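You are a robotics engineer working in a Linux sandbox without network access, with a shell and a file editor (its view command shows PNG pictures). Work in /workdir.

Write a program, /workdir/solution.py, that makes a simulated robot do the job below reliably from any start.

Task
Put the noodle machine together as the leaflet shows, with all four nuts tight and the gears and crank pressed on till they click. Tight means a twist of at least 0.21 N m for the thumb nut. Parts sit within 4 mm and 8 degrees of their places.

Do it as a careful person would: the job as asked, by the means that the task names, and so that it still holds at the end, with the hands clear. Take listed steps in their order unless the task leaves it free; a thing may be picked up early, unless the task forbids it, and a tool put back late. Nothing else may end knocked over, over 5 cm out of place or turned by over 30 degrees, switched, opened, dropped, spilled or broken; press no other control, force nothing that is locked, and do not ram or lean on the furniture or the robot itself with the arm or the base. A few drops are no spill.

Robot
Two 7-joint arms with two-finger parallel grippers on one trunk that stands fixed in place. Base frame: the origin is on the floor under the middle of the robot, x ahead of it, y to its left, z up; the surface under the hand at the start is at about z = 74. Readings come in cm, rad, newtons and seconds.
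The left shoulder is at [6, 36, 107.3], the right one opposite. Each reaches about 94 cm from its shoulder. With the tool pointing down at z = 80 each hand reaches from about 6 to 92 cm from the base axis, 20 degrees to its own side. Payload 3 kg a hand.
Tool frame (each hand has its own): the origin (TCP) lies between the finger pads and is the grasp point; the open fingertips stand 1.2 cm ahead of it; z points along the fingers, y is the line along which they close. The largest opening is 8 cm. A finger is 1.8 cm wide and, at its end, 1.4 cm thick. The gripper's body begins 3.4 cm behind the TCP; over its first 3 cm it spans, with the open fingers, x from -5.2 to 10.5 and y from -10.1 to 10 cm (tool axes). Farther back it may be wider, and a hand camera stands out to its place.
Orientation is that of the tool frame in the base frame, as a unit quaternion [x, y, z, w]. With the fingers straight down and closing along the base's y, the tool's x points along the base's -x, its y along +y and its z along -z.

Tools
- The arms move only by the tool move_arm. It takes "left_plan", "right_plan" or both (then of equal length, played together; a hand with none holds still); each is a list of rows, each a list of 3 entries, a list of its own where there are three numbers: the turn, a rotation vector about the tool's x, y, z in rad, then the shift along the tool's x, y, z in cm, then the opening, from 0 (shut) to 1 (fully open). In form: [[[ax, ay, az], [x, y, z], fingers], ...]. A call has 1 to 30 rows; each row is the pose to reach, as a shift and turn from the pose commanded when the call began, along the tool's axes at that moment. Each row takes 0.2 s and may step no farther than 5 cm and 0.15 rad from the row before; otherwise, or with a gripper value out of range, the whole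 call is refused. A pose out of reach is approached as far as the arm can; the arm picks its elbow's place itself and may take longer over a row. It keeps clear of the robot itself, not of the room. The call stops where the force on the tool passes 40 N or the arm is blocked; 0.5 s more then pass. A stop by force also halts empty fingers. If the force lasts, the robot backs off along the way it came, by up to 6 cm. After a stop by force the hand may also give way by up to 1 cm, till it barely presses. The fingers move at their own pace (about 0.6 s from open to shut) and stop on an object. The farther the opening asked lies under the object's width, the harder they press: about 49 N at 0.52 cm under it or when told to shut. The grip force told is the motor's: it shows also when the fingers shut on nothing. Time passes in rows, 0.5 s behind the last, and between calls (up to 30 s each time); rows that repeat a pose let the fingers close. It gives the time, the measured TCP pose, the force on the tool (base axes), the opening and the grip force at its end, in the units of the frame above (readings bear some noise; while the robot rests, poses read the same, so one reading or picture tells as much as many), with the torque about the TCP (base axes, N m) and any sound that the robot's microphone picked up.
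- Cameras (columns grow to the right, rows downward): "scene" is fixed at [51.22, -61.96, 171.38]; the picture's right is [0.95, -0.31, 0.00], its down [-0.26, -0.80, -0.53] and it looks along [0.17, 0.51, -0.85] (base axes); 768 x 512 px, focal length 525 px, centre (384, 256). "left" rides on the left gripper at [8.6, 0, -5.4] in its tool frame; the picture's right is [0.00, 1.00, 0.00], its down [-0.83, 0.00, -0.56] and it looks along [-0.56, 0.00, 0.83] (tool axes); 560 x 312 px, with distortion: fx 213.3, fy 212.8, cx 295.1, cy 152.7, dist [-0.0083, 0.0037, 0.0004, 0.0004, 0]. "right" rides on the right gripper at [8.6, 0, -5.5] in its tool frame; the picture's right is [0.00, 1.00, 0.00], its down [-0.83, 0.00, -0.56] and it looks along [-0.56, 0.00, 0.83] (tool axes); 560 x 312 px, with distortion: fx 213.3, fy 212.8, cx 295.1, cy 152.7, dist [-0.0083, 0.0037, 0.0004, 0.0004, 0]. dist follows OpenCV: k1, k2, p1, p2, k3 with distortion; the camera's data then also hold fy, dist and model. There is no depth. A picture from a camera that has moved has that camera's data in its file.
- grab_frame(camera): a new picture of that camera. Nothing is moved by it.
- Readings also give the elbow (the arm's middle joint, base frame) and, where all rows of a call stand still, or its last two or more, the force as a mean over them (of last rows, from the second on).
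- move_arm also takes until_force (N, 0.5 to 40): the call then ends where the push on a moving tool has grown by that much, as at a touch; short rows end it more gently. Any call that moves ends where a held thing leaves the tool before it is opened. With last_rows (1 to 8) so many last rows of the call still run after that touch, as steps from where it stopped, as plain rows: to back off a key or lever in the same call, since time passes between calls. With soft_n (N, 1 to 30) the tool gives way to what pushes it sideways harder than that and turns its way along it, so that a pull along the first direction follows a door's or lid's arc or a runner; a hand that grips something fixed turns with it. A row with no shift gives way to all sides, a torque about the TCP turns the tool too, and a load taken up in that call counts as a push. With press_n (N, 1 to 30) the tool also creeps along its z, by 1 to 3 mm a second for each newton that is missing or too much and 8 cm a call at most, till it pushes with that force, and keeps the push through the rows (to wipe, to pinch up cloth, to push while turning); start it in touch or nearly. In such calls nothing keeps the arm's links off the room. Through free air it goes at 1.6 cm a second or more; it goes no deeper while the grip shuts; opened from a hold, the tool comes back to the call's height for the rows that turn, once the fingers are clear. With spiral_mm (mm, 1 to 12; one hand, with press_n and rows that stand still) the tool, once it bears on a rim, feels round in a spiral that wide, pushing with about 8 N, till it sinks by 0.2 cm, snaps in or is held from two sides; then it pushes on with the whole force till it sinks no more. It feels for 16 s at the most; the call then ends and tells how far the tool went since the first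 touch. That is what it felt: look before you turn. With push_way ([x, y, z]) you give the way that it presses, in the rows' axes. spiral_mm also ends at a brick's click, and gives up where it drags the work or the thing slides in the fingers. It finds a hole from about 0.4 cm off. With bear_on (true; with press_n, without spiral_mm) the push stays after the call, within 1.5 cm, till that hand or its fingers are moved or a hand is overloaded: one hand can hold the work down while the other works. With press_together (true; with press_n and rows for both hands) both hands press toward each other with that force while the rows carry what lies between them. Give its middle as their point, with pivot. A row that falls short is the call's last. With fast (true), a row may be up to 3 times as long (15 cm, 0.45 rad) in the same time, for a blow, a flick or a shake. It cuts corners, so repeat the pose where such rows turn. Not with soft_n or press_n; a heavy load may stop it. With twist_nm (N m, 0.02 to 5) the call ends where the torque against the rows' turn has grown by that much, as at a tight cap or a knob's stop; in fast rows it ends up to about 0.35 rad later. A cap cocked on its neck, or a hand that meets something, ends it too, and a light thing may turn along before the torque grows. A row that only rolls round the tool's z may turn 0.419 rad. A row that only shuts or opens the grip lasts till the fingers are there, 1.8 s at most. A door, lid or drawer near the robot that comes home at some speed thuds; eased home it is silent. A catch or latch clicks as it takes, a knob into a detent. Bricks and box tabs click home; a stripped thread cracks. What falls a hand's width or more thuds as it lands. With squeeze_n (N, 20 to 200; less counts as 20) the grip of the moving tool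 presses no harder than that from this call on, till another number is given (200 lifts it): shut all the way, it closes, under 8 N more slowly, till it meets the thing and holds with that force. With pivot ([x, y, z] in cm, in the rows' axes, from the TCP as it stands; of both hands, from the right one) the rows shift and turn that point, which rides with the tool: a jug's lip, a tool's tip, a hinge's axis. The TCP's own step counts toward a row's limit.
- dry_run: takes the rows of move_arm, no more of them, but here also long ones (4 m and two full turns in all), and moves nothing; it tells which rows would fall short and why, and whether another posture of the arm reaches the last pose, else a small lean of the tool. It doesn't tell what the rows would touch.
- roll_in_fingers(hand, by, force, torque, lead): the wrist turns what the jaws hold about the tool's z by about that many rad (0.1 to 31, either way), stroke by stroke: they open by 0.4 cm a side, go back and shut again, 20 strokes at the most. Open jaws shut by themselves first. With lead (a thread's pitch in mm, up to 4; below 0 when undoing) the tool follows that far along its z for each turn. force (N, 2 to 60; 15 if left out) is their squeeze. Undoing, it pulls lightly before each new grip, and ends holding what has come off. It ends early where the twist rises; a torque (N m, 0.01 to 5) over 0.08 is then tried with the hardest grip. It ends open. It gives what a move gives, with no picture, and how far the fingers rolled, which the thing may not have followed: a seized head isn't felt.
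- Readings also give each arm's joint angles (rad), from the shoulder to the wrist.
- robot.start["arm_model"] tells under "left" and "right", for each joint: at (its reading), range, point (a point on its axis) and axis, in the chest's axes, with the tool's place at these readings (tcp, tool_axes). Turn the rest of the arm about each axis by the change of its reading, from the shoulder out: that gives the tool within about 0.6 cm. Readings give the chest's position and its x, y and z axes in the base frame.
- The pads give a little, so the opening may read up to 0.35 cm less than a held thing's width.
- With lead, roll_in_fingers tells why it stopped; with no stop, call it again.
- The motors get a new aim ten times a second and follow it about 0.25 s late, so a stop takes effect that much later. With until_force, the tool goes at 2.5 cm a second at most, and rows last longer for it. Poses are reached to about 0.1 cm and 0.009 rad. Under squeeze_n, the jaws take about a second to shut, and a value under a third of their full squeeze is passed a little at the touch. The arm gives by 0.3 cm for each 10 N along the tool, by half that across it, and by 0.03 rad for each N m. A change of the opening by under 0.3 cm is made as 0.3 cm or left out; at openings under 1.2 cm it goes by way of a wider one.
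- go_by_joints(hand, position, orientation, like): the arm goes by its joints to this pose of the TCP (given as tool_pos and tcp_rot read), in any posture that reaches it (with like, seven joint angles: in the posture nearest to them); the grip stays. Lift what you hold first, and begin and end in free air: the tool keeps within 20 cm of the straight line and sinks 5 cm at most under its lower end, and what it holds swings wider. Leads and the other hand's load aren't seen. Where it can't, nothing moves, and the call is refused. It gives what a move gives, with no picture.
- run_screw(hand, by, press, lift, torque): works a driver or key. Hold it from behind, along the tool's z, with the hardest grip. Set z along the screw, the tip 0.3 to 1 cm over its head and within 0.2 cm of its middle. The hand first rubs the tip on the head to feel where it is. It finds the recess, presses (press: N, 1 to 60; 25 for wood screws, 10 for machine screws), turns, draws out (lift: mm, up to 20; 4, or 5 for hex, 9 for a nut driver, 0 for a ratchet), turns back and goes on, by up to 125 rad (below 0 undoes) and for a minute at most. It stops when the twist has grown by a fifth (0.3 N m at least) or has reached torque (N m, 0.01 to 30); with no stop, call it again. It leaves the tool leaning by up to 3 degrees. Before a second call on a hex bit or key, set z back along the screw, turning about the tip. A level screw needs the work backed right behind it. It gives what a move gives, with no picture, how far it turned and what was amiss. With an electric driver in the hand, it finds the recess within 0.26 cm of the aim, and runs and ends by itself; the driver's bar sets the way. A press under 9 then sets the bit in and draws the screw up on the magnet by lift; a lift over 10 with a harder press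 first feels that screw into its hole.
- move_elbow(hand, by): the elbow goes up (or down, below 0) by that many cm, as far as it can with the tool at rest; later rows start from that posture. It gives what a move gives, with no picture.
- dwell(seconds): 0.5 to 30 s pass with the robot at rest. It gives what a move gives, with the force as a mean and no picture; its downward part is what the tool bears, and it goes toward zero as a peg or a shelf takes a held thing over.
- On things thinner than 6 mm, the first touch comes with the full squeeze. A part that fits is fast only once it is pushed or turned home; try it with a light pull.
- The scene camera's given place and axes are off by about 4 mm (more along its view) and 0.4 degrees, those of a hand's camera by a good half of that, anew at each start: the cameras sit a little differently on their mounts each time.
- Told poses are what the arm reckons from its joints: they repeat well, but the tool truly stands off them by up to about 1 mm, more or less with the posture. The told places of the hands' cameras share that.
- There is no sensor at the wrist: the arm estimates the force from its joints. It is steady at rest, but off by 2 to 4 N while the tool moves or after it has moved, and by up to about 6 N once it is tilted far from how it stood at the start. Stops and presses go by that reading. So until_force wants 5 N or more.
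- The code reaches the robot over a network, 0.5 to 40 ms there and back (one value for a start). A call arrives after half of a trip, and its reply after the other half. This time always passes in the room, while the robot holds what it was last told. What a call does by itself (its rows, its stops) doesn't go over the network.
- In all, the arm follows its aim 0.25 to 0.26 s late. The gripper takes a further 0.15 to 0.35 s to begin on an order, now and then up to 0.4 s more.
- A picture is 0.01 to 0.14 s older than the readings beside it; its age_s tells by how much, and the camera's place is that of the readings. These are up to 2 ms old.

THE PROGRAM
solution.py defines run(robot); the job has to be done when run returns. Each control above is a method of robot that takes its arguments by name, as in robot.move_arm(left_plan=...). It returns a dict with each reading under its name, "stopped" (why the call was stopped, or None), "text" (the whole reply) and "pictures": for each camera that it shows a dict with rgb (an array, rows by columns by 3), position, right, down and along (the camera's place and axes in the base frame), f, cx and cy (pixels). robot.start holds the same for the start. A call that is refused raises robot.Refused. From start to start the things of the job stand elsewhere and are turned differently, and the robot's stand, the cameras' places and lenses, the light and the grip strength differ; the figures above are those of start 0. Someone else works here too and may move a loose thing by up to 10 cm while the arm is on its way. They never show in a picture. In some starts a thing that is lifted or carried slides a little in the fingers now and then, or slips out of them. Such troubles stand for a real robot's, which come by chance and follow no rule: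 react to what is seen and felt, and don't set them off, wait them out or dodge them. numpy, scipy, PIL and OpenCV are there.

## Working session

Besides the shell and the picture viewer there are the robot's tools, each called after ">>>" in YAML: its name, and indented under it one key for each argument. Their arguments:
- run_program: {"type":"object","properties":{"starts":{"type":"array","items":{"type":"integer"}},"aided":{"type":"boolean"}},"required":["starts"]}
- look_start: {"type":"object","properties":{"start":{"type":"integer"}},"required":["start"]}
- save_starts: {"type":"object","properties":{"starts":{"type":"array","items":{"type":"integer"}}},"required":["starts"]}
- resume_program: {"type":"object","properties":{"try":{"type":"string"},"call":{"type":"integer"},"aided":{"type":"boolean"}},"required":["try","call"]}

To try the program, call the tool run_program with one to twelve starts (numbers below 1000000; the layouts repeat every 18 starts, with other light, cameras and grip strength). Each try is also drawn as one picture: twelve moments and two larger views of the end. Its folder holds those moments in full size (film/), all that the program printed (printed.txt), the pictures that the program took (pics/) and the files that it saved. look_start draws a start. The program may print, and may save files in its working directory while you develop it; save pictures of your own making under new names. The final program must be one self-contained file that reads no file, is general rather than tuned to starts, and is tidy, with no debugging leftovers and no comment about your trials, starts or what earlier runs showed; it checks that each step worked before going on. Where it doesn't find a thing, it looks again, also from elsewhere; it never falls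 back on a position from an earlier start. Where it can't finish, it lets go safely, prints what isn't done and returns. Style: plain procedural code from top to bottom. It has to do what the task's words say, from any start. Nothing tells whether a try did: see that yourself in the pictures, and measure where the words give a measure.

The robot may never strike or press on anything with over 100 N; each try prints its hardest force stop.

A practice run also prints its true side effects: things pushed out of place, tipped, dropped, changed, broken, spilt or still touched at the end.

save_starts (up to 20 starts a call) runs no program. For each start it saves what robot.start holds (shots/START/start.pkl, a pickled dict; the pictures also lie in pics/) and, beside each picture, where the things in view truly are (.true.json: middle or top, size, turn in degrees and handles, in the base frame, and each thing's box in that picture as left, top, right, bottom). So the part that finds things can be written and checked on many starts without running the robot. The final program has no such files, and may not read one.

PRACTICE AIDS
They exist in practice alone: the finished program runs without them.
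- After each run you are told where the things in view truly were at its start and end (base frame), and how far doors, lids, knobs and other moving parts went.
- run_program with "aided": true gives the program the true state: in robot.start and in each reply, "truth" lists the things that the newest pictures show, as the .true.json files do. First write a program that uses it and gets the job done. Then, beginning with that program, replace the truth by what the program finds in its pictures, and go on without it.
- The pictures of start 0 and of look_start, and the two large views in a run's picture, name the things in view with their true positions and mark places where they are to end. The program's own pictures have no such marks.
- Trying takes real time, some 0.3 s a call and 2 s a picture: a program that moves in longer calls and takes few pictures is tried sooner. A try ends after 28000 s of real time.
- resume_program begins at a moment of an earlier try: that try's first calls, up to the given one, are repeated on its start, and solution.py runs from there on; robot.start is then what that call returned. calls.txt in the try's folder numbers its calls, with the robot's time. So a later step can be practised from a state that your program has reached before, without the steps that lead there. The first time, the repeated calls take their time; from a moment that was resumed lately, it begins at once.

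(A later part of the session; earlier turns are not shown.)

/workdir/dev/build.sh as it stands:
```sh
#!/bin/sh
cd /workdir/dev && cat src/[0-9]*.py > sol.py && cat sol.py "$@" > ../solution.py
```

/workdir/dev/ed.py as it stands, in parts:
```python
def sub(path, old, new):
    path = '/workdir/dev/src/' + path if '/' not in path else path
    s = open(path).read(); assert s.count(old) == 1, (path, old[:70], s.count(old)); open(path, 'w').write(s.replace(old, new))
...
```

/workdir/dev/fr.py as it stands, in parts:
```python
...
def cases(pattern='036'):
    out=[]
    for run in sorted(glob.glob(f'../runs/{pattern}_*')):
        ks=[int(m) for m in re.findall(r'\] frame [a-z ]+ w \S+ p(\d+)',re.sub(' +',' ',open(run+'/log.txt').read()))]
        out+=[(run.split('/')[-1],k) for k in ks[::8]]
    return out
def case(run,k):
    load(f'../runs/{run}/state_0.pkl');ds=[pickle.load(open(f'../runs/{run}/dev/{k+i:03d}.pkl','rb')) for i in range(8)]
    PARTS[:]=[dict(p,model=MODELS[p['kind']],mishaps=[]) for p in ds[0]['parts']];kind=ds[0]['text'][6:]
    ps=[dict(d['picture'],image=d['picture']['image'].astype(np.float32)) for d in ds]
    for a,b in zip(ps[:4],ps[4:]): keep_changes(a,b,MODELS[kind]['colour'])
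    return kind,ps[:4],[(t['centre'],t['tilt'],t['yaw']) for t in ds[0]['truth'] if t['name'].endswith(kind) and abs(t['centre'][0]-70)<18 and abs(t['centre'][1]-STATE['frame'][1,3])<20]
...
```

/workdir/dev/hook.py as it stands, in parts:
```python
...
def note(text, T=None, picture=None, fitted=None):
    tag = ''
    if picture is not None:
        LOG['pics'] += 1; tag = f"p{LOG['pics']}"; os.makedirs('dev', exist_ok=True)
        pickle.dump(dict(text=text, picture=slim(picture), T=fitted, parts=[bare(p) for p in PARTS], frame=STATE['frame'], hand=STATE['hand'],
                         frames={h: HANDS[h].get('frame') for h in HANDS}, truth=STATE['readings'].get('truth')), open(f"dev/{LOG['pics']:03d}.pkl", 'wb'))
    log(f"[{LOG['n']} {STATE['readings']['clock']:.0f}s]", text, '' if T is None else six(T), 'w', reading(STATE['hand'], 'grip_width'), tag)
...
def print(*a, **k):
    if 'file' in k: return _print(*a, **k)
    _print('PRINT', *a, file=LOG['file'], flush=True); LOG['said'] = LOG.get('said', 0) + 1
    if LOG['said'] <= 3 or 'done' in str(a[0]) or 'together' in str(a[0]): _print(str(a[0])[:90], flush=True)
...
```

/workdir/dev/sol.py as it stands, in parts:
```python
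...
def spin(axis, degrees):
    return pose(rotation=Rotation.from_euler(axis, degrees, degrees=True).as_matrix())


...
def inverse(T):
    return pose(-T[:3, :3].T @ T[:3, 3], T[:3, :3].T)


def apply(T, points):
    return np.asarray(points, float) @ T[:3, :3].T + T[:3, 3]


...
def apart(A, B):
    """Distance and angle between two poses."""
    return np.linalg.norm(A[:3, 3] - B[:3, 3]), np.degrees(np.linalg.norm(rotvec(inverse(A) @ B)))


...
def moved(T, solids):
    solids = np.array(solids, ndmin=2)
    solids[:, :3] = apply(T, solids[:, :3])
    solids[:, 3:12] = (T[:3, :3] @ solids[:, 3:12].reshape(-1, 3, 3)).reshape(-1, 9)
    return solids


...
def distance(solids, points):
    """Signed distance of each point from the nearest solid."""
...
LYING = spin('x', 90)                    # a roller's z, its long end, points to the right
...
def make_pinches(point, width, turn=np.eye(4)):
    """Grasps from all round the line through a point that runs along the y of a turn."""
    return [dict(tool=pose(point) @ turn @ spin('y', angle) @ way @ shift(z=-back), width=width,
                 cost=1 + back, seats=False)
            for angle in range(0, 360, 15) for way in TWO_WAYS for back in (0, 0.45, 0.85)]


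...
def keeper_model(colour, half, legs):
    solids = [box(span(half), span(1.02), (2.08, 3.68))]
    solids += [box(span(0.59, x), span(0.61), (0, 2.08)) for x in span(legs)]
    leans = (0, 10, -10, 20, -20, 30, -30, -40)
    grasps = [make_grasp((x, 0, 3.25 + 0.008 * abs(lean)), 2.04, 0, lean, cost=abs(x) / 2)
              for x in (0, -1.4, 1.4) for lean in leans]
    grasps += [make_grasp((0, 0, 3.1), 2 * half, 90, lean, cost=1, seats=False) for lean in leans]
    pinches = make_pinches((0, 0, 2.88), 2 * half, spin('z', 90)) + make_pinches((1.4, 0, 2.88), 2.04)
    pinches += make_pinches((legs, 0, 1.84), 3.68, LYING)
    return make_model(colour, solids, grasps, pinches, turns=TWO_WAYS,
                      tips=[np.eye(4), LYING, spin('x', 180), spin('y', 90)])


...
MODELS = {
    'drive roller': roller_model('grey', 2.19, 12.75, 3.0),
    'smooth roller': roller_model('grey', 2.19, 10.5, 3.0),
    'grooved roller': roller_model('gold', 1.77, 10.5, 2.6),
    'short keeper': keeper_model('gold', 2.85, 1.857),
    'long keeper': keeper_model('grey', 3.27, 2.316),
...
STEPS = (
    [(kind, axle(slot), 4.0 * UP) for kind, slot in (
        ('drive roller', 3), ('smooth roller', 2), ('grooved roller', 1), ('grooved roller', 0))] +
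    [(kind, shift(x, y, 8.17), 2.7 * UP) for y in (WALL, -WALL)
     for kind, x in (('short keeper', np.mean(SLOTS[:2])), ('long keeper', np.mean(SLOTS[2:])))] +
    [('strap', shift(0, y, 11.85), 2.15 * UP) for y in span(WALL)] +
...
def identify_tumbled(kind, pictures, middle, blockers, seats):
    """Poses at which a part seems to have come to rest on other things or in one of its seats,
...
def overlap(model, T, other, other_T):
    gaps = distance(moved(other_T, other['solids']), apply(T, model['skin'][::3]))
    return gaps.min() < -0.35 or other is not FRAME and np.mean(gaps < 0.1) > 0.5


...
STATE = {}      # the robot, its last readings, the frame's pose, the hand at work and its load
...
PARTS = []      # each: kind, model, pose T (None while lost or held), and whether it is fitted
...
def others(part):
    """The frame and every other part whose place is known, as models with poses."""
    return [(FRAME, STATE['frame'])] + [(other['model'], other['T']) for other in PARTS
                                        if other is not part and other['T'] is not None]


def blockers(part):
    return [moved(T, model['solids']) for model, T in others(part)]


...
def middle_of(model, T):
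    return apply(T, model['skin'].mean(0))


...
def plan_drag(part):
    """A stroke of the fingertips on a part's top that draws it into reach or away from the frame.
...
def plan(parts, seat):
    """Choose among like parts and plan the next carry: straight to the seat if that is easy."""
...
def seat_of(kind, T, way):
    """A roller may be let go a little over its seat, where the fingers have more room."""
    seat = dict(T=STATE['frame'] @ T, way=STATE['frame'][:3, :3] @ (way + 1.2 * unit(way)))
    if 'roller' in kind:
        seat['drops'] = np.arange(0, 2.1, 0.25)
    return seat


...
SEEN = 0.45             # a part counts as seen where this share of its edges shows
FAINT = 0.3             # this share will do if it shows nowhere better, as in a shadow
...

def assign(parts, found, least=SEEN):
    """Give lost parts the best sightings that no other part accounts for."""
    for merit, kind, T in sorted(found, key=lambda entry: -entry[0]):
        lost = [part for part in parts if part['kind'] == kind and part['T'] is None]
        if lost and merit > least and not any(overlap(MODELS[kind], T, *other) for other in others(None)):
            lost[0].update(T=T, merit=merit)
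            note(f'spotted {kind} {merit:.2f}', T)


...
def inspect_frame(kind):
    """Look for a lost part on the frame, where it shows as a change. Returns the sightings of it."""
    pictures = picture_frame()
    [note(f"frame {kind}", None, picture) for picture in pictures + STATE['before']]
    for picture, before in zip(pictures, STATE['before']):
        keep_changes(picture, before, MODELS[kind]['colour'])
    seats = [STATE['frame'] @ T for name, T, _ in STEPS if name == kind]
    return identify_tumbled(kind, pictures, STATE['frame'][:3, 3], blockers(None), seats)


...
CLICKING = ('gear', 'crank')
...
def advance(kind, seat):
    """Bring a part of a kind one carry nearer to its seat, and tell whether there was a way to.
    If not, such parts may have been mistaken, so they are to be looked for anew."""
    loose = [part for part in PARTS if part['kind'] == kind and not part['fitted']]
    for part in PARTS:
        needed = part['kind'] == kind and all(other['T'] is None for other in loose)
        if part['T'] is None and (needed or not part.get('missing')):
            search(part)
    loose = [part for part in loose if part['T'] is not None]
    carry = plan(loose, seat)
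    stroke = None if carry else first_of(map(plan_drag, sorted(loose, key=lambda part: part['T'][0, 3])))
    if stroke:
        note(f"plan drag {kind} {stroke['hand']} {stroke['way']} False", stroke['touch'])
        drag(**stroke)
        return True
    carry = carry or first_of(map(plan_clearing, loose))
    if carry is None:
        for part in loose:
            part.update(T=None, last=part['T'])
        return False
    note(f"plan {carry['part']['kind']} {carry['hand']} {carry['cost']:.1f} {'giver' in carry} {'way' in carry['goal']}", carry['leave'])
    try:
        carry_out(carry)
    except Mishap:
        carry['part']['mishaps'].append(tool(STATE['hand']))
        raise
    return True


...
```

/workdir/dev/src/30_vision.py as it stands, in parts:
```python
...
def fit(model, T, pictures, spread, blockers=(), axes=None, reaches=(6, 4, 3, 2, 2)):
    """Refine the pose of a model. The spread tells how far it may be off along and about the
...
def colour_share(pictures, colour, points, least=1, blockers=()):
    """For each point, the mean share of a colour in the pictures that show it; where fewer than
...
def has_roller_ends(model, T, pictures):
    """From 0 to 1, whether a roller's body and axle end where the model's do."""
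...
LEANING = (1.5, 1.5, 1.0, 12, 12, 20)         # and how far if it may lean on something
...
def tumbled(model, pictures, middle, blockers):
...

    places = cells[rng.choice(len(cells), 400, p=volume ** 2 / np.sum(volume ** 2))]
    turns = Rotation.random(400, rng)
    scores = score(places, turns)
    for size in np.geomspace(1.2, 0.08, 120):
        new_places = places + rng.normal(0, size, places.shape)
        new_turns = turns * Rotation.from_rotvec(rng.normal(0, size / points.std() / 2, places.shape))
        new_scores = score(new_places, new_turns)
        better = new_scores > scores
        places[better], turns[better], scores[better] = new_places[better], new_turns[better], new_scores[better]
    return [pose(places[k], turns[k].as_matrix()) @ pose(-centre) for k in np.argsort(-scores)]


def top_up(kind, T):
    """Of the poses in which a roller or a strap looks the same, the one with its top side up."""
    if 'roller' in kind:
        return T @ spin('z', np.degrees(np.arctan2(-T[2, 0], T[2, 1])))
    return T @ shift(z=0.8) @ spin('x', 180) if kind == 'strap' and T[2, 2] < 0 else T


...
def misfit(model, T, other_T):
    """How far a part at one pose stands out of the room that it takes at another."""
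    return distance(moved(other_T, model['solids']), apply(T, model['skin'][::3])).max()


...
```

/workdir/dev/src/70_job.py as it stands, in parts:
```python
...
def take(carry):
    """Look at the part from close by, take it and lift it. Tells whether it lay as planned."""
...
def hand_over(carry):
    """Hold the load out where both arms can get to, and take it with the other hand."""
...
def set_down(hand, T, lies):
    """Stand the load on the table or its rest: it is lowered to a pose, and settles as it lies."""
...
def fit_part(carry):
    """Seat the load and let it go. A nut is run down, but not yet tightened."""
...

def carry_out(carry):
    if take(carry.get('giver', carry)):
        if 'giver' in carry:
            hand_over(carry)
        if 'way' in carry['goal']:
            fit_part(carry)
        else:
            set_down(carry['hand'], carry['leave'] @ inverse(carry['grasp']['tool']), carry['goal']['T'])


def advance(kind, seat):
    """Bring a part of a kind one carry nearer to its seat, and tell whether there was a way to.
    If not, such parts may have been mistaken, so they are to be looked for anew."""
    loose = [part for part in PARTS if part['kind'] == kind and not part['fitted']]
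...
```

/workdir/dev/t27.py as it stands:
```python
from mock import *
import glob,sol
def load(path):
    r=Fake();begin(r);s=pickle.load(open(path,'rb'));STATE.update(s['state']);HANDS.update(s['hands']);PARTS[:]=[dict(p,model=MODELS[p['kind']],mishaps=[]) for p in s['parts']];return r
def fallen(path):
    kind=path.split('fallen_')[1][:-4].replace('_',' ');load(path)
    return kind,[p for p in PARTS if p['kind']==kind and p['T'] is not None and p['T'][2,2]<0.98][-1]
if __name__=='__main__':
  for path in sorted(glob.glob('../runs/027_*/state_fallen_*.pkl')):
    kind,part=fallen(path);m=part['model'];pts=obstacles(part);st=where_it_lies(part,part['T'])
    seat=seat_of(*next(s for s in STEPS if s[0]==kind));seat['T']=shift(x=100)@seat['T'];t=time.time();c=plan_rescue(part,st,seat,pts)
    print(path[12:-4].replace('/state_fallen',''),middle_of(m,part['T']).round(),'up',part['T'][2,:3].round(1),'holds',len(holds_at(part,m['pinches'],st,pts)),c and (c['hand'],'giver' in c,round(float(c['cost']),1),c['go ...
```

```bash
cd /workdir/dev; sh build.sh; cat > t43.py <<'E'
from fr import *
C=cases()
for i in (5,6):
    kind,ps,truth=case(*C[i]);m=MODELS[kind]
    print(kind,truth)
    for n,T,_ in STEPS:
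        if n==kind:
            T=STATE['frame']@T
            T2,merit=fit(m,T,ps,LEANING,blockers(None),reaches=(8,6,4,3,2,2))
            print(round(merit,2),apart(T,T2),misfit(m,T2,T))
            for o,oT in others(None):
                for TT in (T,T2):
                    g=distance(moved(oT,o['solids']),apply(TT,m['skin'][::3]))
                    if g.min()<0.1: print('   ',o['colour'],oT[:3,3].round(1),g.min().round(2),np.mean(g<0.1).round(2))
E
OMP_NUM_THREADS=1 python3 t43.py
```

```text
long keeper [([73.5, 4.4, 84.0], 0, 90.0), ([73.5, -10.5, 84.0], 0, -90.0)]
0.0 (np.float64(0.0), np.float64(0.0)) 1.3766765505351941e-14
    green [69.6 -3.1 73.8] -0.48 0.29
    green [69.6 -3.1 73.8] -0.48 0.29
    grey [73.5  4.4 82. ] -0.05 1.0
    grey [73.5  4.4 82. ] -0.05 1.0
0.79 (np.float64(0.16937314510393642), np.float64(1.2220635511149143)) 0.19580847939629095
    green [69.6 -3.1 73.8] -0.48 0.29
    green [69.6 -3.1 73.8] -0.49 0.21
long keeper [([73.5, 4.4, 84.0], 0, 90.0), ([73.5, -10.5, 84.0], 0, -90.0)]
0.0 (np.float64(0.0), np.float64(0.0)) 1.3766765505351941e-14
    green [69.6 -3.1 73.8] -0.48 0.29
    green [69.6 -3.1 73.8] -0.48 0.29
    grey [73.5  4.4 82. ] -0.05 1.0
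    grey [73.5  4.4 82. ] -0.05 1.0
0.79 (np.float64(0.12967162309777125), np.float64(0.8486496459760632)) 0.15591163242201128
    green [69.6 -3.1 73.8] -0.48 0.29
    green [69.6 -3.1 73.8] -0.44 0.25
```

```bash
cd /workdir/dev; cat ed.py; cat > e.py <<'E'
from ed import *
sub('src/60_finding.py','''def assign(parts, found, least=SEEN):
    """Give lost parts the best sightings that no other part accounts for."""
    for merit, kind, T in sorted(found, key=lambda entry: -entry[0]):
        lost = [part for part in parts if part['kind'] == kind and part['T'] is None]
        if lost and merit > least and not any(overlap(MODELS[kind], T, *other) for other in others(None)):
''','''def seats_of(kind):
    return [STATE['frame'] @ T for name, T, _ in STEPS if name == kind]


def sits_in(kind, T, seats):
    return any(misfit(MODELS[kind], T, seat) < 0.5 for seat in seats)


def assign(parts, found, least=SEEN):
    """Give lost parts the best sightings that no other thing accounts for."""
    for merit, kind, T in sorted(found, key=lambda entry: -entry[0]):
        lost = [part for part in parts if part['kind'] == kind and part['T'] is None]
        things = others(None)[sits_in(kind, T, seats_of(kind)):]
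        if lost and merit > least and not any(overlap(MODELS[kind], T, *thing) for thing in things):
''')
sub('src/60_finding.py','''    seats = [STATE['frame'] @ T for name, T, _ in STEPS if name == kind]
    return identify_tumbled(kind, pictures, STATE['frame'][:3, 3], blockers(None), seats)''','''    return identify_tumbled(kind, pictures, STATE['frame'][:3, 3], blockers(None), seats_of(kind))''')
sub('src/70_job.py','''    loose = [part for part in loose if part['T'] is not None]
    carry = plan(loose, seat)
''','''    loose = [part for part in loose if part['T'] is not None]
    for part in loose:
        if sits_in(kind, part['T'], [seat['T']]) and not kind.endswith(('nut', *CLICKING)):
            note(f'fell into its seat {kind}', inverse(seat['T']) @ part['T'])
            part.update(T=seat['T'], fitted=True)
            return True
    carry = plan(loose, seat)
''')
sub('src/20_models.py','''    pinches += make_pinches((legs, 0, 1.84), 3.68, LYING)
''','''    pinches += make_pinches((legs, 0, 1.84), 3.68, LYING)
    pinches += make_pinches((0, 0, 1.0), 2 * legs + 1.18, spin('z', 90))
''')
E
python3 e.py; sh build.sh; cat > t44.py <<'E'
from fr import *
import sol
C=cases(sys.argv[2] if len(sys.argv)>2 else '036')
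for i in eval(sys.argv[1]):
    if i>=len(C): break
    kind,ps,truth=case(*C[i]);m=MODELS[kind]
    found=identify_tumbled(kind,ps,STATE['frame'][:3,3],blockers(None),seats_of(kind))
    part=[p for p in PARTS if p['kind']==kind and p['T'] is None]
    if not part: print(i,kind,'no lost part');continue
    part=part[0];assign([part],found,FAINT)
    if part['T'] is None: print(i,kind,truth,'not found');continue
    n=sum(p['fitted'] for p in PARTS);k,T,way=STEPS[n]
    txt=f"{i} {kind} {truth} merit {part['merit']:.2f} {middle_of(m,part['T']).round(1)} {part['T'][:3,2].round(2)}"
    if k!=kind: k,T,way=[s for s in STEPS[n:]+STEPS if s[0]==kind][0]
    seat=seat_of(k,T,way)
    if sits_in(kind,part['T'],[seat['T']]): print(txt,'IN SEAT');continue
    t=time.time();c=plan([part],seat)
    if c: print(txt,'carry',c['hand'],round(c['cost'],1),'giver' in c,'way' in c['goal'],c.get('giver',c)['take'][:3,2].round(2),f'{time.time()-t:.0f}s')
    else:
        d=plan_drag(part);print(txt,'NO PLAN','drag' if d else '',d and d['way'],f'{time.time()-t:.0f}s')
E
nproc; for r in "range(0,5)" "range(5,10)" "range(10,15)" "range(15,22)"; do OMP_NUM_THREADS=1 python3 t44.py "$r" > "o_$r.txt" 2>&1 & done; wait; cat o_range*; rm o_range*
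```

```text
def sub(path, old, new):
    path = '/workdir/dev/src/' + path if '/' not in path else path
    s = open(path).read(); assert s.count(old) == 1, (path, old[:70], s.count(old)); open(path, 'w').write(s.replace(old, new))
def cut(path, first, last, new):
    """replace from the start of `first` up to (not including) `last`"""
    path = '/workdir/dev/src/' + path if '/' not in path else path
    s = open(path).read(); assert s.count(first) == 1, (first, s.count(first)); a = s.index(first); b = s.index(last, a + 1) if last else len(s)
    open(path, 'w').write(s[:a] + new + s[b:])
2
0 smooth roller [([71.2, -3.9, 81.5], 90, 180.0)] merit 0.68 [71.3 -3.4 81.5] [ 0. -1. -0.] IN SEAT
1 grooved roller [([66.7, 3.8, 86.5], 90, 0.0)] merit 0.58 [66.7  4.3 86.5] [ 0. -1. -0.] carry left 2.0 False True [-0.  0. -1.] 1s
2 short keeper [([58.9, -17.1, 75.9], 0, -85.0), ([66.8, -8.0, 84.3], 90, 180.0)] merit 0.63 [66.8 -8.3 84.3] [-0.   -1.    0.02] carry right 10.5 True False [-0.07 -0.02 -1.  ] 9s
3 short keeper [([64.8, 4.5, 84.0], 0, 90.0), ([66.8, -8.0, 84.3], 90, 180.0)] merit 0.62 [66.8 -8.4 84.3] [-0.   -1.    0.01] carry right 10.0 True True [-0.07 -0.01 -1.  ] 10s
4 short keeper [([64.8, 4.5, 84.0], 0, 90.0), ([66.8, -8.0, 84.3], 90, 180.0)] merit 0.66 [66.8 -8.4 84.3] [-0.   -1.    0.02] carry right 10.6 True True [-0.07 -0.02 -1.  ] 9s
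10 strap [([75.3, -1.9, 84.2], 2, -14.0), ([70.6, -8.9, 85.6], 94, 21.0)] merit 0.45 [70.6 -9.  85.6] [-0.36  0.93  0.05] carry left 6.3 True True [ 0.06  0.08 -1.  ] 30s
11 strap [([75.3, -1.9, 84.2], 2, -14.0), ([69.6, -10.5, 86.2], 175, -180.0)] merit 0.69 [75.3 -2.  84.2] [-0.03  0.01  1.  ] carry left 0.6 False True [ 0.05  0.06 -1.  ] 2s
12 smooth roller [([70.3, -2.5, 81.9], 131, 83.0)] merit 0.33 [70.5 -1.6 82.7] [0.17 0.73 0.66] carry right 12.5 False False [ 0.19  0.15 -0.97] 11s
13 smooth roller [([70.3, -2.5, 81.9], 131, 83.0)] merit 0.31 [70.5 -1.6 82.7] [0.17 0.73 0.66] carry right 12.3 False False [ 0.19  0.15 -0.97] 11s
14 smooth roller [([70.3, -2.5, 81.9], 131, 83.0)] merit 0.33 [70.5 -1.5 82.8] [0.17 0.73 0.66] carry right 11.7 False False [ 0.19  0.15 -0.97] 11s
15 smooth roller [([71.2, 3.4, 86.9], 90, 1.0)] merit 0.67 [71.2  4.  86.9] [ 0.01 -1.   -0.  ] carry left 1.9 False True [-0.  0. -1.] 1s
16 grooved roller [([66.7, -4.0, 81.5], 90, 180.0), ([63.0, -3.9, 81.5], 90, 180.0)] merit 0.50 [63.  -3.4 81.5] [ 0. -1. -0.] IN SEAT
17 drive roller [([69.9, 12.6, 80.1], 60, 160.0)] merit 0.47 [70.3 13.6 79.6] [-0.34 -0.8   0.49] carry left 0.4 False True [-0.19 -0.45 -0.87] 0s
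18 smooth roller [([71.2, -3.9, 81.5], 90, 180.0)] merit 0.71 [71.2 -3.3 81.5] [-0. -1. -0.] IN SEAT
19 grooved roller [([66.7, 6.1, 81.5], 90, 0.0)] merit 0.55 [66.6  6.7 81.4] [ 0.   -1.   -0.01] IN SEAT
5 long keeper [([73.5, 4.4, 84.0], 0, 90.0), ([73.5, -10.5, 84.0], 0, -90.0)] merit 0.79 [ 73.5 -10.6  84.4] [-0.01  0.02  1.  ] IN SEAT
6 long keeper [([73.5, 4.4, 84.0], 0, 90.0), ([73.5, -10.5, 84.0], 0, -90.0)] merit 0.79 [ 73.5 -10.5  84.4] [-0.01  0.01  1.  ] IN SEAT
7 long keeper [([73.5, 4.4, 84.0], 0, 90.0), ([62.9, -16.3, 75.0], 90, 40.0)] not found
8 strap [([75.1, -2.4, 84.2], 2, -20.0)] merit 0.68 [75.1 -2.4 84.2] [-0.04  0.    1.  ] carry left 0.6 False True [ 0.06  0.06 -1.  ] 2s
9 strap [([75.3, -1.9, 84.2], 2, -14.0), ([70.6, -8.9, 85.6], 94, 21.0)] merit 0.43 [71.  -8.5 85.7] [-0.26  0.87  0.42] carry left 6.8 True True [-0.06  0.42 -0.91] 33s
```

```bash
cd /workdir/dev; cat > e.py <<'E'
from ed import *
sub('src/70_job.py','''def carry_out(carry):
    if take(carry.get('giver', carry)):
        if 'giver' in carry:
            hand_over(carry)
        if 'way' in carry['goal']:
            fit_part(carry)
        else:
            set_down(carry['hand'], carry['leave'] @ inverse(carry['grasp']['tool']), carry['goal']['T'])
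''','''def carry_out(carry):
    """A roller that is left on the table may roll, so it has to be looked for afterwards."""
    part, goal = carry['part'], carry['goal']
    if not take(carry.get('giver', carry)):
        return
    if 'giver' in carry:
        hand_over(carry)
    if 'way' in goal:
        return fit_part(carry)
    set_down(carry['hand'], carry['leave'] @ inverse(carry['grasp']['tool']), goal['T'])
    if 'roller' in part['kind']:
        part.update(T=None, last=goal['T'])
''')
E
python3 e.py; sh build.sh; awk 'length>112 {print FILENAME": "FNR": "length": "$0}' src/*.py | grep -v 'note(' ; cat hook.py; cat final.py; cat lg.sh
```

```text
src/30_vision.py: 371: 113:         places[better], turns[better], scores[better] = new_places[better], new_turns[better], new_scores[better]
src/30_vision.py: 391: 119:         merit *= min(1, 0.4 + colour_share(pictures, model['colour'], surface, 1, blockers).sum() / (len(surface) + 1))
src/30_vision.py: 392: 117:         return merit * (has_roller_ends(model, T, pictures) if 'roller' in kind else 1) ** 0.4, kind, top_up(kind, T)


# ---- development hook: logging, saved pictures and states (not part of the final program)
import sys, pickle, time, traceback, os
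np.set_printoptions(precision=2, suppress=True, linewidth=200)
LOG = dict(n=0, pics=0, file=open('log.txt', 'w'), joints=open('joints.txt', 'w'))
def log(*a): print(*a, file=LOG['file'], flush=True)
def six(T): return np.r_[T[:3, 3], np.degrees(rotvec(T))]
def slim(p): return {k: p[k] for k in ('tool', 'lens', 'opening', 'dist', 'focal', 'centre')} | dict(image=np.clip(p['image'], 0, 255).astype(np.uint8))
def bare(part): return {k: v for k, v in part.items() if k != 'model'}
def note(text, T=None, picture=None, fitted=None):
    tag = ''
    if picture is not None:
        LOG['pics'] += 1; tag = f"p{LOG['pics']}"; os.makedirs('dev', exist_ok=True)
        pickle.dump(dict(text=text, picture=slim(picture), T=fitted, parts=[bare(p) for p in PARTS], frame=STATE['frame'], hand=STATE['hand'],
                         frames={h: HANDS[h].get('frame') for h in HANDS}, truth=STATE['readings'].get('truth')), open(f"dev/{LOG['pics']:03d}.pkl", 'wb'))
    log(f"[{LOG['n']} {STATE['readings']['clock']:.0f}s]", text, '' if T is None else six(T), 'w', reading(STATE['hand'], 'grip_width'), tag)
def extra(r):
    return ' | '.join(l for l in r['text'].split('\n') if l and not l.startswith(('stops so far', 'hardest press', 'clock', 'left_', 'right_', 'chest', 'left joints allow', 'right joints allow', 'picture')))
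_call = call
LIMIT = dict(real=4200, start=time.time())
def call(name, **kw):
    if time.time() - LIMIT['start'] > LIMIT['real']: log('WATCHDOG'); os._exit(0)
    LOG['n'] += 1; r = _call(name, **kw); e = extra(r) if name != 'grab_frame' else ''; h = STATE['hand']
    if name != 'grab_frame' and name != 'dry_run': _print(LOG['n'], h, six(tool(h)), reading('left', 'joint angles'), reading('right', 'joint angles'), file=LOG['joints'], flush=True)
    if name == 'dry_run' and 'short' in e: e = e[:60] + ' ... ' + e[-150:]
    if name == 'go_by_joints': e += ' UNWOUND'
    if e and 'as much as was asked' not in e or 'heard' in e: log(f"   [{LOG['n']}]", name, reading(h, 'tool_pos'), reading(h, 'ft_force'), reading(h, 'grip_width'), e[:260])
    return r
_print = print
def print(*a, **k):
    if 'file' in k: return _print(*a, **k)
    _print('PRINT', *a, file=LOG['file'], flush=True); LOG['said'] = LOG.get('said', 0) + 1
    if LOG['said'] <= 3 or 'done' in str(a[0]) or 'together' in str(a[0]): _print(str(a[0])[:90], flush=True)
def save_state(tag):
    pickle.dump(dict(n=LOG['n'], state={k: v for k, v in STATE.items() if k not in ('robot', 'readings', 'load', 'background')}, hands=HANDS, parts=[bare(p) for p in PARTS]), open(f'state_{tag}.pkl', 'wb'))
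    log(f"== state {tag} at call {LOG['n']} cpu {time.process_time():.0f}")
def load_state(robot, path):
    path = path.replace("..", "/workdir/runs")
    begin(robot); s = pickle.load(open(path, 'rb')); STATE.update(s['state']); HANDS.update(s['hands']); LOG['n'] = s['n']
    PARTS[:] = [dict(p, model=MODELS[p['kind']], mishaps=[]) for p in s['parts']]
_do_step = do_step
def do_step(*step):
    save_state(sum(p['fitted'] for p in PARTS)); return _do_step(*step)
import signal
def _alarm(*a):
    log('WATCHDOG alarm'); traceback.print_stack(file=LOG['file']); LOG['file'].flush(); os._exit(0)
signal.signal(signal.SIGALRM, _alarm)
def limit(seconds):
    LIMIT.update(real=seconds, start=time.time()); signal.alarm(int(seconds) + 60)
limit(7000)
"""Build the plain program: the sources without their log lines."""
import glob, re
text = ''.join(open(path).read() for path in sorted(glob.glob('/workdir/dev/src/[0-9]*.py')))
lines = [line for line in text.split('\n') if not re.match(r'\s*\[?note\(', line)]
text = '\n'.join(lines).rstrip('\n') + '\n'
assert 'note(' not in text
open('/workdir/solution.py', 'w').write(text)
print(len(lines), 'lines')
#!/bin/sh
# lg.sh RUN from to : compact log
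sed -e 's/the commanded pose is now the measured one//; s/(the readings are from after the stop)//; s/the force on the tool passed its limit at/FORCE/; s/stopped in row/row/; s/the held thing left the tool/LEFT/; s/ hand)//; s/  */ /g; s/\[ /[/g; s/ \]/]/g' /workdir/runs/$1/log.txt | sed -n "/$2/,/$3/p" | cut -c1-${4:-170}
```

```bash
cd /workdir/dev; cat > e.py <<'E'
from ed import *
sub('src/30_vision.py','''        better = new_scores > scores
        places[better], turns[better], scores[better] = new_places[better], new_turns[better], new_scores[better]
''','''        better = new_scores > scores
        for old, new in ((places, new_places), (turns, new_turns), (scores, new_scores)):
            old[better] = new[better]
''')
sub('src/30_vision.py','''        merit *= min(1, 0.4 + colour_share(pictures, model['colour'], surface, 1, blockers).sum() / (len(surface) + 1))
        return merit * (has_roller_ends(model, T, pictures) if 'roller' in kind else 1) ** 0.4, kind, top_up(kind, T)
''','''        coloured = colour_share(pictures, model['colour'], surface, 1, blockers).sum() / (len(surface) + 1)
        ends = has_roller_ends(model, T, pictures) if 'roller' in kind else 1
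        return merit * min(1, 0.4 + coloured) * ends ** 0.4, kind, top_up(kind, T)
''')
E
python3 e.py; sh build.sh; OMP_NUM_THREADS=1 python3 t44.py "[0,2]"; OMP_NUM_THREADS=1 python3 mock.py "[0]" | tail -3; cp -r src src_037; sh build.sh hook.py u10.py
```

```text
0 smooth roller [([71.2, -3.9, 81.5], 90, 180.0)] merit 0.68 [71.3 -3.4 81.5] [ 0. -1. -0.] IN SEAT
2 short keeper [([58.9, -17.1, 75.9], 0, -85.0), ([66.8, -8.0, 84.3], 90, 180.0)] merit 0.63 [66.8 -8.3 84.3] [-0.   -1.    0.02] carry right 10.5 True False [-0.07 -0.02 -1.  ] 5s
0 cpu 24 robot 1884 calls 435 fitted 20 ['plan drag strap left [-4.5  0.1 -0. ] False [92. 22.]', 'plan nut right 0.3 False False [ 58. -20.]', 'plan nut right 1.8 False False [ 68. -24.]', 'plan chute right 2.2 False False [ 86. -24.]']
```

>>> run_program:
  starts: [106,107,108,109,115,116]
  aided: true

```text
start 106: the program ran to its end; ended at 1381 s after 558 calls; force stops 1, the hardest at 40 N; side effects: none; picture: runs/037_start106/film.png
truly, at the start (base frame, cm): grooved roller middle [57.4, 23.7, 76.6], turned 1.0 degrees; grooved roller middle [64.2, 23.9, 76.6], turned 1.0 degrees; smooth roller middle [71.0, 24.1, 77.0], turned 1.0 degrees; long drive roller middle [77.8, 23.1, 77.0], turned 1.0 degrees; short keeper middle [57.1, -17.8, 75.9], turned -98.0 degrees; short keeper middle [57.2, -29.1, 75.9], turned -90.0 degrees; long keeper middle [57.6, -23.0, 75.9], turned -82.0 degrees; long keeper middle [58.4, -35.5, 75.9], turned -105.0 degrees; top strap middle [86.9, 20.1, 75.6], turned -89.0 degrees; top strap middle [91.5, 20.2, 75.6], turned -89.0 degrees; feed chute middle [89.6, -29.4, 75.2], turned -98.0 degrees; thumb nut middle [67.6, -20.5, 74.8], turned -109.0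 degrees; thumb nut middle [72.2, -28.5, 74.8], turned -96.0 degrees; thumb nut middle [66.6, -36.9, 74.8], turned -92.0 degrees; thumb nut middle [57.3, -43.2, 74.8], turned -67.0 degrees; small gear middle [80.4, -25.1, 75.1], turned -122.0 degrees
truly, at the end (base frame, cm): grooved roller middle [71.5, 12.4, 79.1], turned -87.0 degrees; grooved roller middle [66.7, -2.0, 81.5], turned 180.0 degrees; smooth roller middle [71.2, -4.1, 81.5], turned 0.0 degrees; long drive roller middle [75.8, -5.1, 81.5], turned 0.0 degrees; short keeper middle [57.1, -17.8, 75.9], turned -98.0 degrees; short keeper middle [57.2, -29.1, 75.9], turned -90.0 degrees; long keeper middle [57.6, -23.0, 75.9], turned -82.0 degrees; long keeper middle [58.4, -35.5, 75.9], turned -105.0 degrees; top strap middle [86.9, 20.1, 75.6], turned -89.0 degrees; top strap middle [91.5, 20.2, 75.6], turned -89.0 degrees; feed chute middle [89.6, -29.4, 75.2], turned -98.0 degrees; thumb nut middle [67.6, -20.5, 74.8], turned -109.0 degrees; thumb nut middle [72.2, -28.5, 74.8], turned -96.0 degrees; thumb nut middle [66.6, -36.9, 74.8], turned -92.0 degrees; thumb nut middle [57.3, -43.2, 74.8], turned -67.0 degrees; small gear middle [80.4, -25.1, 75.1], turned -122.0 degrees
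grooved roller: dev drop
on the way to a viewpoint: stopped in row 15 (left hand): the force on the tool passed its
a grooved roller is not to be found
not done: fit a short keeper, fit a long keeper, fit a short keeper, fit a long keeper, fi

start 107: the program ran to its end; ended at 2069 s after 922 calls; force stops 0; side effects: none; picture: runs/037_start107/film.png
truly, at the start (base frame, cm): grooved roller middle [58.8, 31.7, 76.6], turned -4.0 degrees; grooved roller middle [65.6, 31.2, 76.6], turned -4.0 degrees; smooth roller middle [72.4, 30.7, 77.0], turned -4.0 degrees; long drive roller middle [79.1, 29.1, 77.0], turned -4.0 degrees; short keeper middle [56.9, -16.9, 75.9], turned -112.0 degrees; short keeper middle [56.7, -32.5, 75.9], turned -80.0 degrees; long keeper middle [57.3, -23.3, 75.9], turned -80.0 degrees; long keeper middle [59.0, -37.2, 75.9], turned -97.0 degrees; top strap middle [87.5, 28.7, 75.6], turned -88.0 degrees; top strap middle [92.1, 28.9, 75.6], turned -88.0 degrees; feed chute middle [88.0, -29.0, 75.2], turned -94.0 degrees; thumb nut middle [64.4, -20.5, 74.8], turned -79.0 degrees; thumb nut middle [69.4, -27.1, 74.8], turned -106.0 degrees; thumb nut middle [71.4, -35.9, 74.8], turned -106.0 degrees; thumb nut middle [67.4, -42.6, 74.8], turned -77.0 degrees; small gear middle [74.2, -19.3, 75.1], turned -105.0 degrees
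truly, at the end (base frame, cm): grooved roller middle [62.9, -3.9, 81.5], turned 0.0 degrees; grooved roller middle [66.6, -4.1, 81.5], turned 180.0 degrees; smooth roller middle [71.2, -3.9, 81.5], turned 0.0 degrees; long drive roller middle [75.8, -5.0, 81.5], turned 0.0 degrees; short keeper middle [64.8, -10.6, 84.0], turned 90.0 degrees; short keeper middle [64.8, 4.5, 84.0], turned -90.0 degrees; long keeper middle [73.5, 4.5, 84.0], turned -90.0 degrees; long keeper middle [73.5, -10.5, 84.0], turned -90.0 degrees; top strap middle [69.5, -10.5, 86.3], turned 0.0 degrees; top strap middle [69.6, 4.5, 86.3], turned 0.0 degrees; feed chute middle [88.0, -29.0, 75.2], turned -94.0 degrees; thumb nut middle [69.0, -0.1, 83.6], turned -94.0 degrees; thumb nut middle [78.9, 4.5, 88.1], turned -105.0 degrees; thumb nut middle [64.3, -6.4, 83.7], turned 149.0 degrees; small gear middle [74.2, -19.3, 75.1], turned -105.0 degrees; small gear middle [75.0, -29.3, 75.1], turned -84.0 degrees
short keeper: the fingers did not close on it as they should
short keeper: dev drop
long keeper: dev drop
not done: fit a red gear, fit a black gear, fit a small gear, fit a small gear, fit a cran

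start 108: the program ran to its end; ended at 568 s after 274 calls; force stops 0; side effects: nm groove2 on the floor; picture: runs/037_start108/film.png
truly, at the start (base frame, cm): grooved roller middle [58.1, 27.9, 76.6], turned 4.0 degrees; grooved roller middle [64.9, 28.4, 76.6], turned 4.0 degrees; smooth roller middle [71.7, 28.8, 77.0], turned 4.0 degrees; long drive roller middle [78.5, 28.2, 77.0], turned 4.0 degrees; short keeper middle [60.7, -18.1, 75.9], turned -78.0 degrees; short keeper middle [59.4, -30.1, 75.9], turned -90.0 degrees; long keeper middle [57.0, -26.0, 75.9], turned -85.0 degrees; long keeper middle [57.2, -34.3, 75.9], turned -94.0 degrees; top strap middle [87.5, 22.1, 75.6], turned -92.0 degrees; top strap middle [92.1, 21.9, 75.6], turned -92.0 degrees; feed chute middle [89.8, -28.1, 75.2], turned -67.0 degrees; thumb nut middle [67.6, -17.4, 74.8], turned -80.0 degrees; thumb nut middle [72.5, -30.6, 74.8], turned -93.0 degrees; thumb nut middle [68.3, -25.8, 74.8], turned -107.0 degrees; thumb nut middle [72.0, -43.1, 74.8], turned -83.0 degrees; small gear middle [74.2, -24.8, 75.1], turned -98.0 degrees
truly, at the end (base frame, cm): grooved roller middle [66.7, -4.1, 81.5], turned 180.0 degrees; grooved roller middle [58.3, -63.8, 1.8], turned -67.0 degrees; smooth roller middle [71.2, -4.0, 81.5], turned 180.0 degrees; long drive roller middle [75.8, -5.0, 81.5], turned 0.0 degrees; short keeper middle [60.7, -18.1, 75.9], turned -78.0 degrees; short keeper middle [59.4, -30.1, 75.9], turned -90.0 degrees; long keeper middle [57.0, -26.0, 75.9], turned -85.0 degrees; long keeper middle [57.2, -34.3, 75.9], turned -94.0 degrees; top strap middle [87.5, 22.1, 75.6], turned -92.0 degrees; top strap middle [92.1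, 21.9, 75.6], turned -92.0 degrees; feed chute middle [89.8, -28.1, 75.2], turned -67.0 degrees; thumb nut middle [67.6, -17.4, 74.8], turned -80.0 degrees; thumb nut middle [72.5, -30.6, 74.8], turned -93.0 degrees; thumb nut middle [68.3, -25.8, 74.8], turned -107.0 degrees; thumb nut middle [72.0, -43.1, 74.8], turned -83.0 degrees; small gear middle [74.2, -24.8, 75.1], turned -98.0 degrees
drive roller: dev drop
smooth roller: dev drop
grooved roller: dev drop
not done: fit a short keeper, fit a long keeper, fit a short keeper, fit a long keeper, fi

start 109: the program ran to its end; ended at 414 s after 195 calls; force stops 0; side effects: none; picture: runs/037_start109/film.png
truly, at the start (base frame, cm): grooved roller middle [59.3, 20.4, 76.6], turned 3.0 degrees; grooved roller middle [66.1, 20.7, 76.6], turned 3.0 degrees; smooth roller middle [72.9, 21.1, 77.0], turned 3.0 degrees; long drive roller middle [79.8, 20.3, 77.0], turned 3.0 degrees; short keeper middle [60.2, -17.8, 75.9], turned -106.0 degrees; short keeper middle [58.5, -30.9, 75.9], turned -103.0 degrees; long keeper middle [58.5, -25.4, 75.9], turned -82.0 degrees; long keeper middle [60.7, -37.4, 75.9], turned -99.0 degrees; top strap middle [87.1, 25.7, 75.6], turned -89.0 degrees; top strap middle [91.7, 25.8, 75.6], turned -89.0 degrees; feed chute middle [85.6, -27.5, 75.2], turned -121.0 degrees; thumb nut middle [66.7, -17.3, 74.8], turned -93.0 degrees; thumb nut middle [67.1, -24.9, 74.8], turned -81.0 degrees; thumb nut middle [67.7, -33.4, 74.8], turned -75.0 degrees; thumb nut middle [67.2, -39.7, 74.8], turned -97.0 degrees; small gear middle [73.4, -19.1, 75.1], turned -105.0 degrees
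truly, at the end (base frame, cm): grooved roller middle [59.3, 20.4, 76.6], turned 3.0 degrees; grooved roller middle [66.1, 20.7, 76.6], turned 3.0 degrees; smooth roller middle [71.2, -2.3, 82.0], turned 52.0 degrees; long drive roller middle [75.8, -5.0, 81.5], turned 0.0 degrees; short keeper middle [60.2, -17.8, 75.9], turned -106.0 degrees; short keeper middle [58.5, -30.9, 75.9], turned -103.0 degrees; long keeper middle [58.5, -25.4, 75.9], turned -82.0 degrees; long keeper middle [60.7, -37.4, 75.9], turned -99.0 degrees; top strap middle [87.1, 25.7, 75.6], turned -89.0 degrees; top strap middle [91.7, 25.8, 75.6], turned -89.0 degrees; feed chute middle [85.6, -27.5, 75.2], turned -121.0 degrees; thumb nut middle [66.7, -17.3, 74.8], turned -93.0 degrees; thumb nut middle [67.1, -24.9, 74.8], turned -81.0 degrees; thumb nut middle [67.7, -33.4, 74.8], turned -75.0 degrees; thumb nut middle [67.2, -39.7, 74.8], turned -97.0 degrees; small gear middle [73.4, -19.1, 75.1], turned -105.0 degrees
drive roller: dev drop
smooth roller: dev drop
a smooth roller is not to be found
not done: fit a grooved roller, fit a grooved roller, fit a short keeper, fit a long keepe

start 115: the program ran to its end; ended at 1369 s after 550 calls; force stops 0; side effects: none; picture: runs/037_start115/film.png
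truly, at the start (base frame, cm): grooved roller middle [59.0, 21.4, 76.6], turned 6.0 degrees; grooved roller middle [65.7, 22.2, 76.6], turned 6.0 degrees; smooth roller middle [72.5, 22.9, 77.0], turned 6.0 degrees; long drive roller middle [79.4, 22.6, 77.0], turned 6.0 degrees; short keeper middle [58.7, -17.3, 75.9], turned -66.0 degrees; short keeper middle [60.0, -31.1, 75.9], turned -100.0 degrees; long keeper middle [57.9, -25.1, 75.9], turned -97.0 degrees; long keeper middle [59.9, -35.9, 75.9], turned -85.0 degrees; top strap middle [88.4, 21.7, 75.6], turned -83.0 degrees; top strap middle [93.0, 22.3, 75.6], turned -83.0 degrees; feed chute middle [90.8, -23.6, 75.2], turned -110.0 degrees; thumb nut middle [68.6, -17.1, 74.8], turned -64.0 degrees; thumb nut middle [67.6, -29.6, 74.8], turned -117.0 degrees; thumb nut middle [70.0, -23.3, 74.8], turned -97.0 degrees; thumb nut middle [65.1, -45.7, 74.8], turned -73.0 degrees; small gear middle [80.3, -17.6, 75.1], turned -119.0 degrees
truly, at the end (base frame, cm): grooved roller middle [58.9, 21.6, 76.6], turned 8.0 degrees; grooved roller middle [82.2, -30.5, 75.8], turned 180.0 degrees; smooth roller middle [71.5, 15.0, 76.2], turned 98.0 degrees; long drive roller middle [75.8, -5.0, 81.5], turned 0.0 degrees; short keeper middle [58.7, -17.3, 75.9], turned -66.0 degrees; short keeper middle [60.0, -31.1, 75.9], turned -100.0 degrees; long keeper middle [57.9, -25.1, 75.9], turned -97.0 degrees; long keeper middle [59.9, -35.9, 75.9], turned -85.0 degrees; top strap middle [88.4, 21.7, 75.6], turned -83.0 degrees; top strap middle [93.0, 22.3, 75.6], turned -83.0 degrees; feed chute middle [90.8, -23.6, 75.2], turned -110.0 degrees; thumb nut middle [68.6, -17.1, 74.8], turned -64.0 degrees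; thumb nut middle [67.6, -29.6, 74.8], turned -117.0 degrees; thumb nut middle [70.0, -23.3, 74.8], turned -97.0 degrees; thumb nut middle [65.1, -45.7, 74.8], turned -73.0 degrees; small gear middle [80.3, -17.6, 75.1], turned -119.0 degrees
drive roller: dev drop
smooth roller: dev drop
smooth roller: the fingers met something on their way in
not done: fit a grooved roller, fit a grooved roller, fit a short keeper, fit a long keepe

start 116: the program ran to its end; ended at 597 s after 289 calls; force stops 0; side effects: nm groove1 on the floor; picture: runs/037_start116/film.png
truly, at the start (base frame, cm): grooved roller middle [58.6, 25.3, 76.6], turned -14.0 degrees; grooved roller middle [65.2, 23.7, 76.6], turned -14.0 degrees; smooth roller middle [71.8, 22.1, 77.0], turned -14.0 degrees; long drive roller middle [78.1, 19.4, 77.0], turned -14.0 degrees; short keeper middle [59.0, -17.6, 75.9], turned -94.0 degrees; short keeper middle [59.0, -27.6, 75.9], turned -76.0 degrees; long keeper middle [59.4, -23.0, 75.9], turned -87.0 degrees; long keeper middle [59.5, -36.9, 75.9], turned -92.0 degrees; top strap middle [87.9, 23.1, 75.6], turned -88.0 degrees; top strap middle [92.5, 23.2, 75.6], turned -88.0 degrees; feed chute middle [89.9, -25.2, 75.2], turned -90.0 degrees; thumb nut middle [66.8, -19.8, 74.8], turned -112.0 degrees; thumb nut middle [74.6, -27.5, 74.8], turned -87.0 degrees; thumb nut middle [69.7, -26.8, 74.8], turned -82.0 degrees; thumb nut middle [77.7, -41.8, 74.8], turned -81.0 degrees; small gear middle [75.6, -19.4, 75.1], turned -87.0 degrees
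truly, at the end (base frame, cm): grooved roller middle [63.1, 50.9, 1.8], turned -125.0 degrees; grooved roller middle [66.7, -4.1, 81.5], turned 0.0 degrees; smooth roller middle [71.2, -4.0, 81.5], turned 0.0 degrees; long drive roller middle [75.8, -5.1, 81.5], turned 0.0 degrees; short keeper middle [59.0, -17.6, 75.9], turned -94.0 degrees; short keeper middle [59.0, -27.6, 75.9], turned -76.0 degrees; long keeper middle [59.4, -23.0, 75.9], turned -87.0 degrees; long keeper middle [59.5, -36.9, 75.9], turned -92.0 degrees; top strap middle [87.9, 23.1, 75.6], turned -88.0 degrees; top strap middle [92.5, 23.2, 75.6], turned -88.0 degrees; feed chute middle [89.9, -25.2, 75.2], turned -90.0 degrees; thumb nut middle [66.8, -19.8, 74.8], turned -112.0 degrees; thumb nut middle [74.6, -27.5, 74.8], turned -87.0 degrees; thumb nut middle [69.7, -26.8, 74.8], turned -82.0 degrees; thumb nut middle [77.7, -41.8, 74.8], turned -81.0 degrees; small gear middle [75.6, -19.4, 75.1], turned -87.0 degrees
grooved roller: dev drop
grooved roller: stopped in row 6 (left hand): the held thing left the tool; the commanded 
grooved roller: the fingers met something on their way in
not done: fit a short keeper, fit a long keeper, fit a short keeper, fit a long keeper, fi
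```

```bash
cd /workdir/dev; for s in 106 108 109; do echo "=== $s"; sh lg.sh 037_start$s DROPPED zzzz 150 | grep -v -e '\] frame ' -e '\] search ' -e '\] inspect ' -e '\] held' -e '\] close' -e gripped | head -42; done
```

```text
=== 106
== DROPPED grooved roller at [67.26 8.25 89.94]
PRINT grooved roller: dev drop
 [141] move_arm [68.54 13.9 84.47] [-0.7 0.9 0.5] 8.01 row 15 (left: FORCE 40 N ; 
PRINT on the way to a viewpoint: row 15 (left: FORCE 40 N ; 
PRINT a grooved roller is not to be found
[161 358s] plan grooved roller left 2.4 False True [66.46 -3.06 83.07 110.39 110.36 29.55] w 8.01 
== DROPPED grooved roller at [66.74 0.63 90.11]
PRINT grooved roller: dev drop
[245 563s] spotted grooved roller 0.34 [64.6 -1.69 82.43 6.15 71.48 155.3] w 8.01 
PRINT a grooved roller is not to be found
[319 754s] plan grooved roller right 6.7 False True [66.43 -4.06 82.56 -107.27 107.3 -33.9] w 8.01 
[332 805s] short 0.00 [-0.02 -0. 0. 0.29 -0.12 -0.11] w 3.54 
[336 810s] seat grooved roller 0.56 [0.05 0.07 0.14 -0.56 -0.03 -0.] w 4.05 p116
== state 3 at call 336 cpu 151
 [339] go_by_joints [52.01 -54. 108.] [-0.2 -1.6 1.9] 4.05 UNWOUND
PRINT a grooved roller is not to be found
PRINT a grooved roller is not to be found
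PRINT a grooved roller is not to be found
== GAVE UP grooved roller [('grooved roller', [71.5, 12.4, 79.1], 62), ('grooved roller', [66.7, -2.0, 81.5], 90), ('smooth roller', [71.2, -4.1, 81.5
PRINT not done: fit a short keeper, fit a long keeper, fit a short keeper, fit a long keeper, fit a strap, fit a strap, fit a nut, fit a nut, fit a nu
=== 108
== DROPPED drive roller at [75.88 -1.06 91.59]
PRINT drive roller: dev drop
[70 143s] spotted drive roller 0.67 [75.83 -2.87 84.52 109.97 0.29 0.2] w 8.0 
[70 143s] plan drive roller left 0.6 False True [75.74 -3.02 81.94 116.4 116.33 20.67] w 8.0 
[81 178s] short 0.05 [0.05 0.04 -0.04 -0.09 -0.11 -0.08] w 4.37 
[85 183s] seat drive roller 0.78 [-0.01 -0.07 -0.06 0.25 0.03 -0.] w 4.84 p12
== state 1 at call 85 cpu 20
[85 183s] plan smooth roller left 1.9 False True [71.05 -3.02 82.63 107.27 107.2 33.95] w 4.84 
== DROPPED smooth roller at [70.97 0.88 91.6]
PRINT smooth roller: dev drop
[124 263s] spotted smooth roller 0.38 [70.23 -1.73 82.52 130.58 -14.83 -6.72] w 8.0 
[124 263s] plan smooth roller left 4.8 False True [71.05 -2.02 82.88 107.27 107.2 33.95] w 8.0 
[137 296s] short -0.04 [-0.02 -0.05 0.02 0.19 0.09 -0.07] w 4.33 
[141 302s] seat smooth roller 0.79 [-0.03 -0.02 -0.01 0.1 0.02 -0.] w 4.84 p33
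== state 2 at call 141 cpu 32
[141 302s] plan grooved roller left 2.1 False True [66.52 -3.01 83.14 110.39 110.32 29.72] w 4.84 
[152 325s] short 3.60 [0.02 1.81 -3.12 0.01 0.25 0.08] w 3.55 
[156 331s] short 1.19 [-0.17 0.58 -1.03 0.01 -0.21 -0.06] w 3.55 
[160 337s] short 3.39 [-0.32 1.63 -2.96 -0.24 -0.04 0.36] w 3.55 
[164 344s] short 0.01 [-0.05 0.02 0.01 0.08 -0.2 -0.14] w 3.55 
[168 349s] seat grooved roller 0.67 [-0.05 -0.01 0.08 1.8 -0.07 -0.] w 4.06 p39
== state 3 at call 168 cpu 33
[168 349s] plan grooved roller left 3.0 False True [62.79 -2.01 82.87 107.27 107.2 33.95] w 4.06 
 [177] move_arm [64.25 4.88 91.55] [-0.1 -2.2 -1.2] 8.0 heard: thud
== DROPPED grooved roller at [64.25 4.88 91.55]
PRINT grooved roller: dev drop
PRINT a grooved roller is not to be found
PRINT a grooved roller is not to be found
PRINT a grooved roller is not to be found
== GAVE UP grooved roller [('grooved roller', [66.7, -4.1, 81.5], 90), ('grooved roller', [58.3, -63.8, 1.8], 90), ('smooth roller', [71.2, -4.0, 81.5
PRINT not done: fit a short keeper, fit a long keeper, fit a short keeper, fit a long keeper, fit a strap, fit a strap, fit a nut, fit a nut, fit a nu
=== 109
== DROPPED drive roller at [76.41 0.95 93.06]
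PRINT drive roller: dev drop
[69 142s] spotted drive roller 0.65 [75.84 -2.82 84.62 109.89 0.27 0.19] w 7.99 
[69 142s] plan drive roller left 0.5 False True [75.68 -3.05 81.86 116.44 116.34 20.55] w 7.99 
[80 176s] short 0.06 [-0.01 0.02 -0.05 -0.11 0.06 -0.21] w 4.35 
[84 181s] seat drive roller 0.74 [-0.01 0.09 -0.08 0.02 0.02 -0.] w 4.83 p12
== state 1 at call 84 cpu 21
[84 181s] plan smooth roller left 1.9 False True [70.99 -3.05 82.56 107.31 107.22 33.84] w 4.83 
== DROPPED smooth roller at [71.57 4.11 91.48]
PRINT smooth roller: dev drop
PRINT a smooth roller is not to be found
PRINT a smooth roller is not to be found
PRINT a smooth roller is not to be found
== GAVE UP smooth roller [('grooved roller', [59.3, 20.4, 76.6], 90), ('grooved roller', [66.1, 20.7, 76.6], 90), ('smooth roller', [71.2, -2.3, 82.0]
PRINT not done: fit a grooved roller, fit a grooved roller, fit a short keeper, fit a long keeper, fit a short keeper, fit a long keeper, fit a strap,
```

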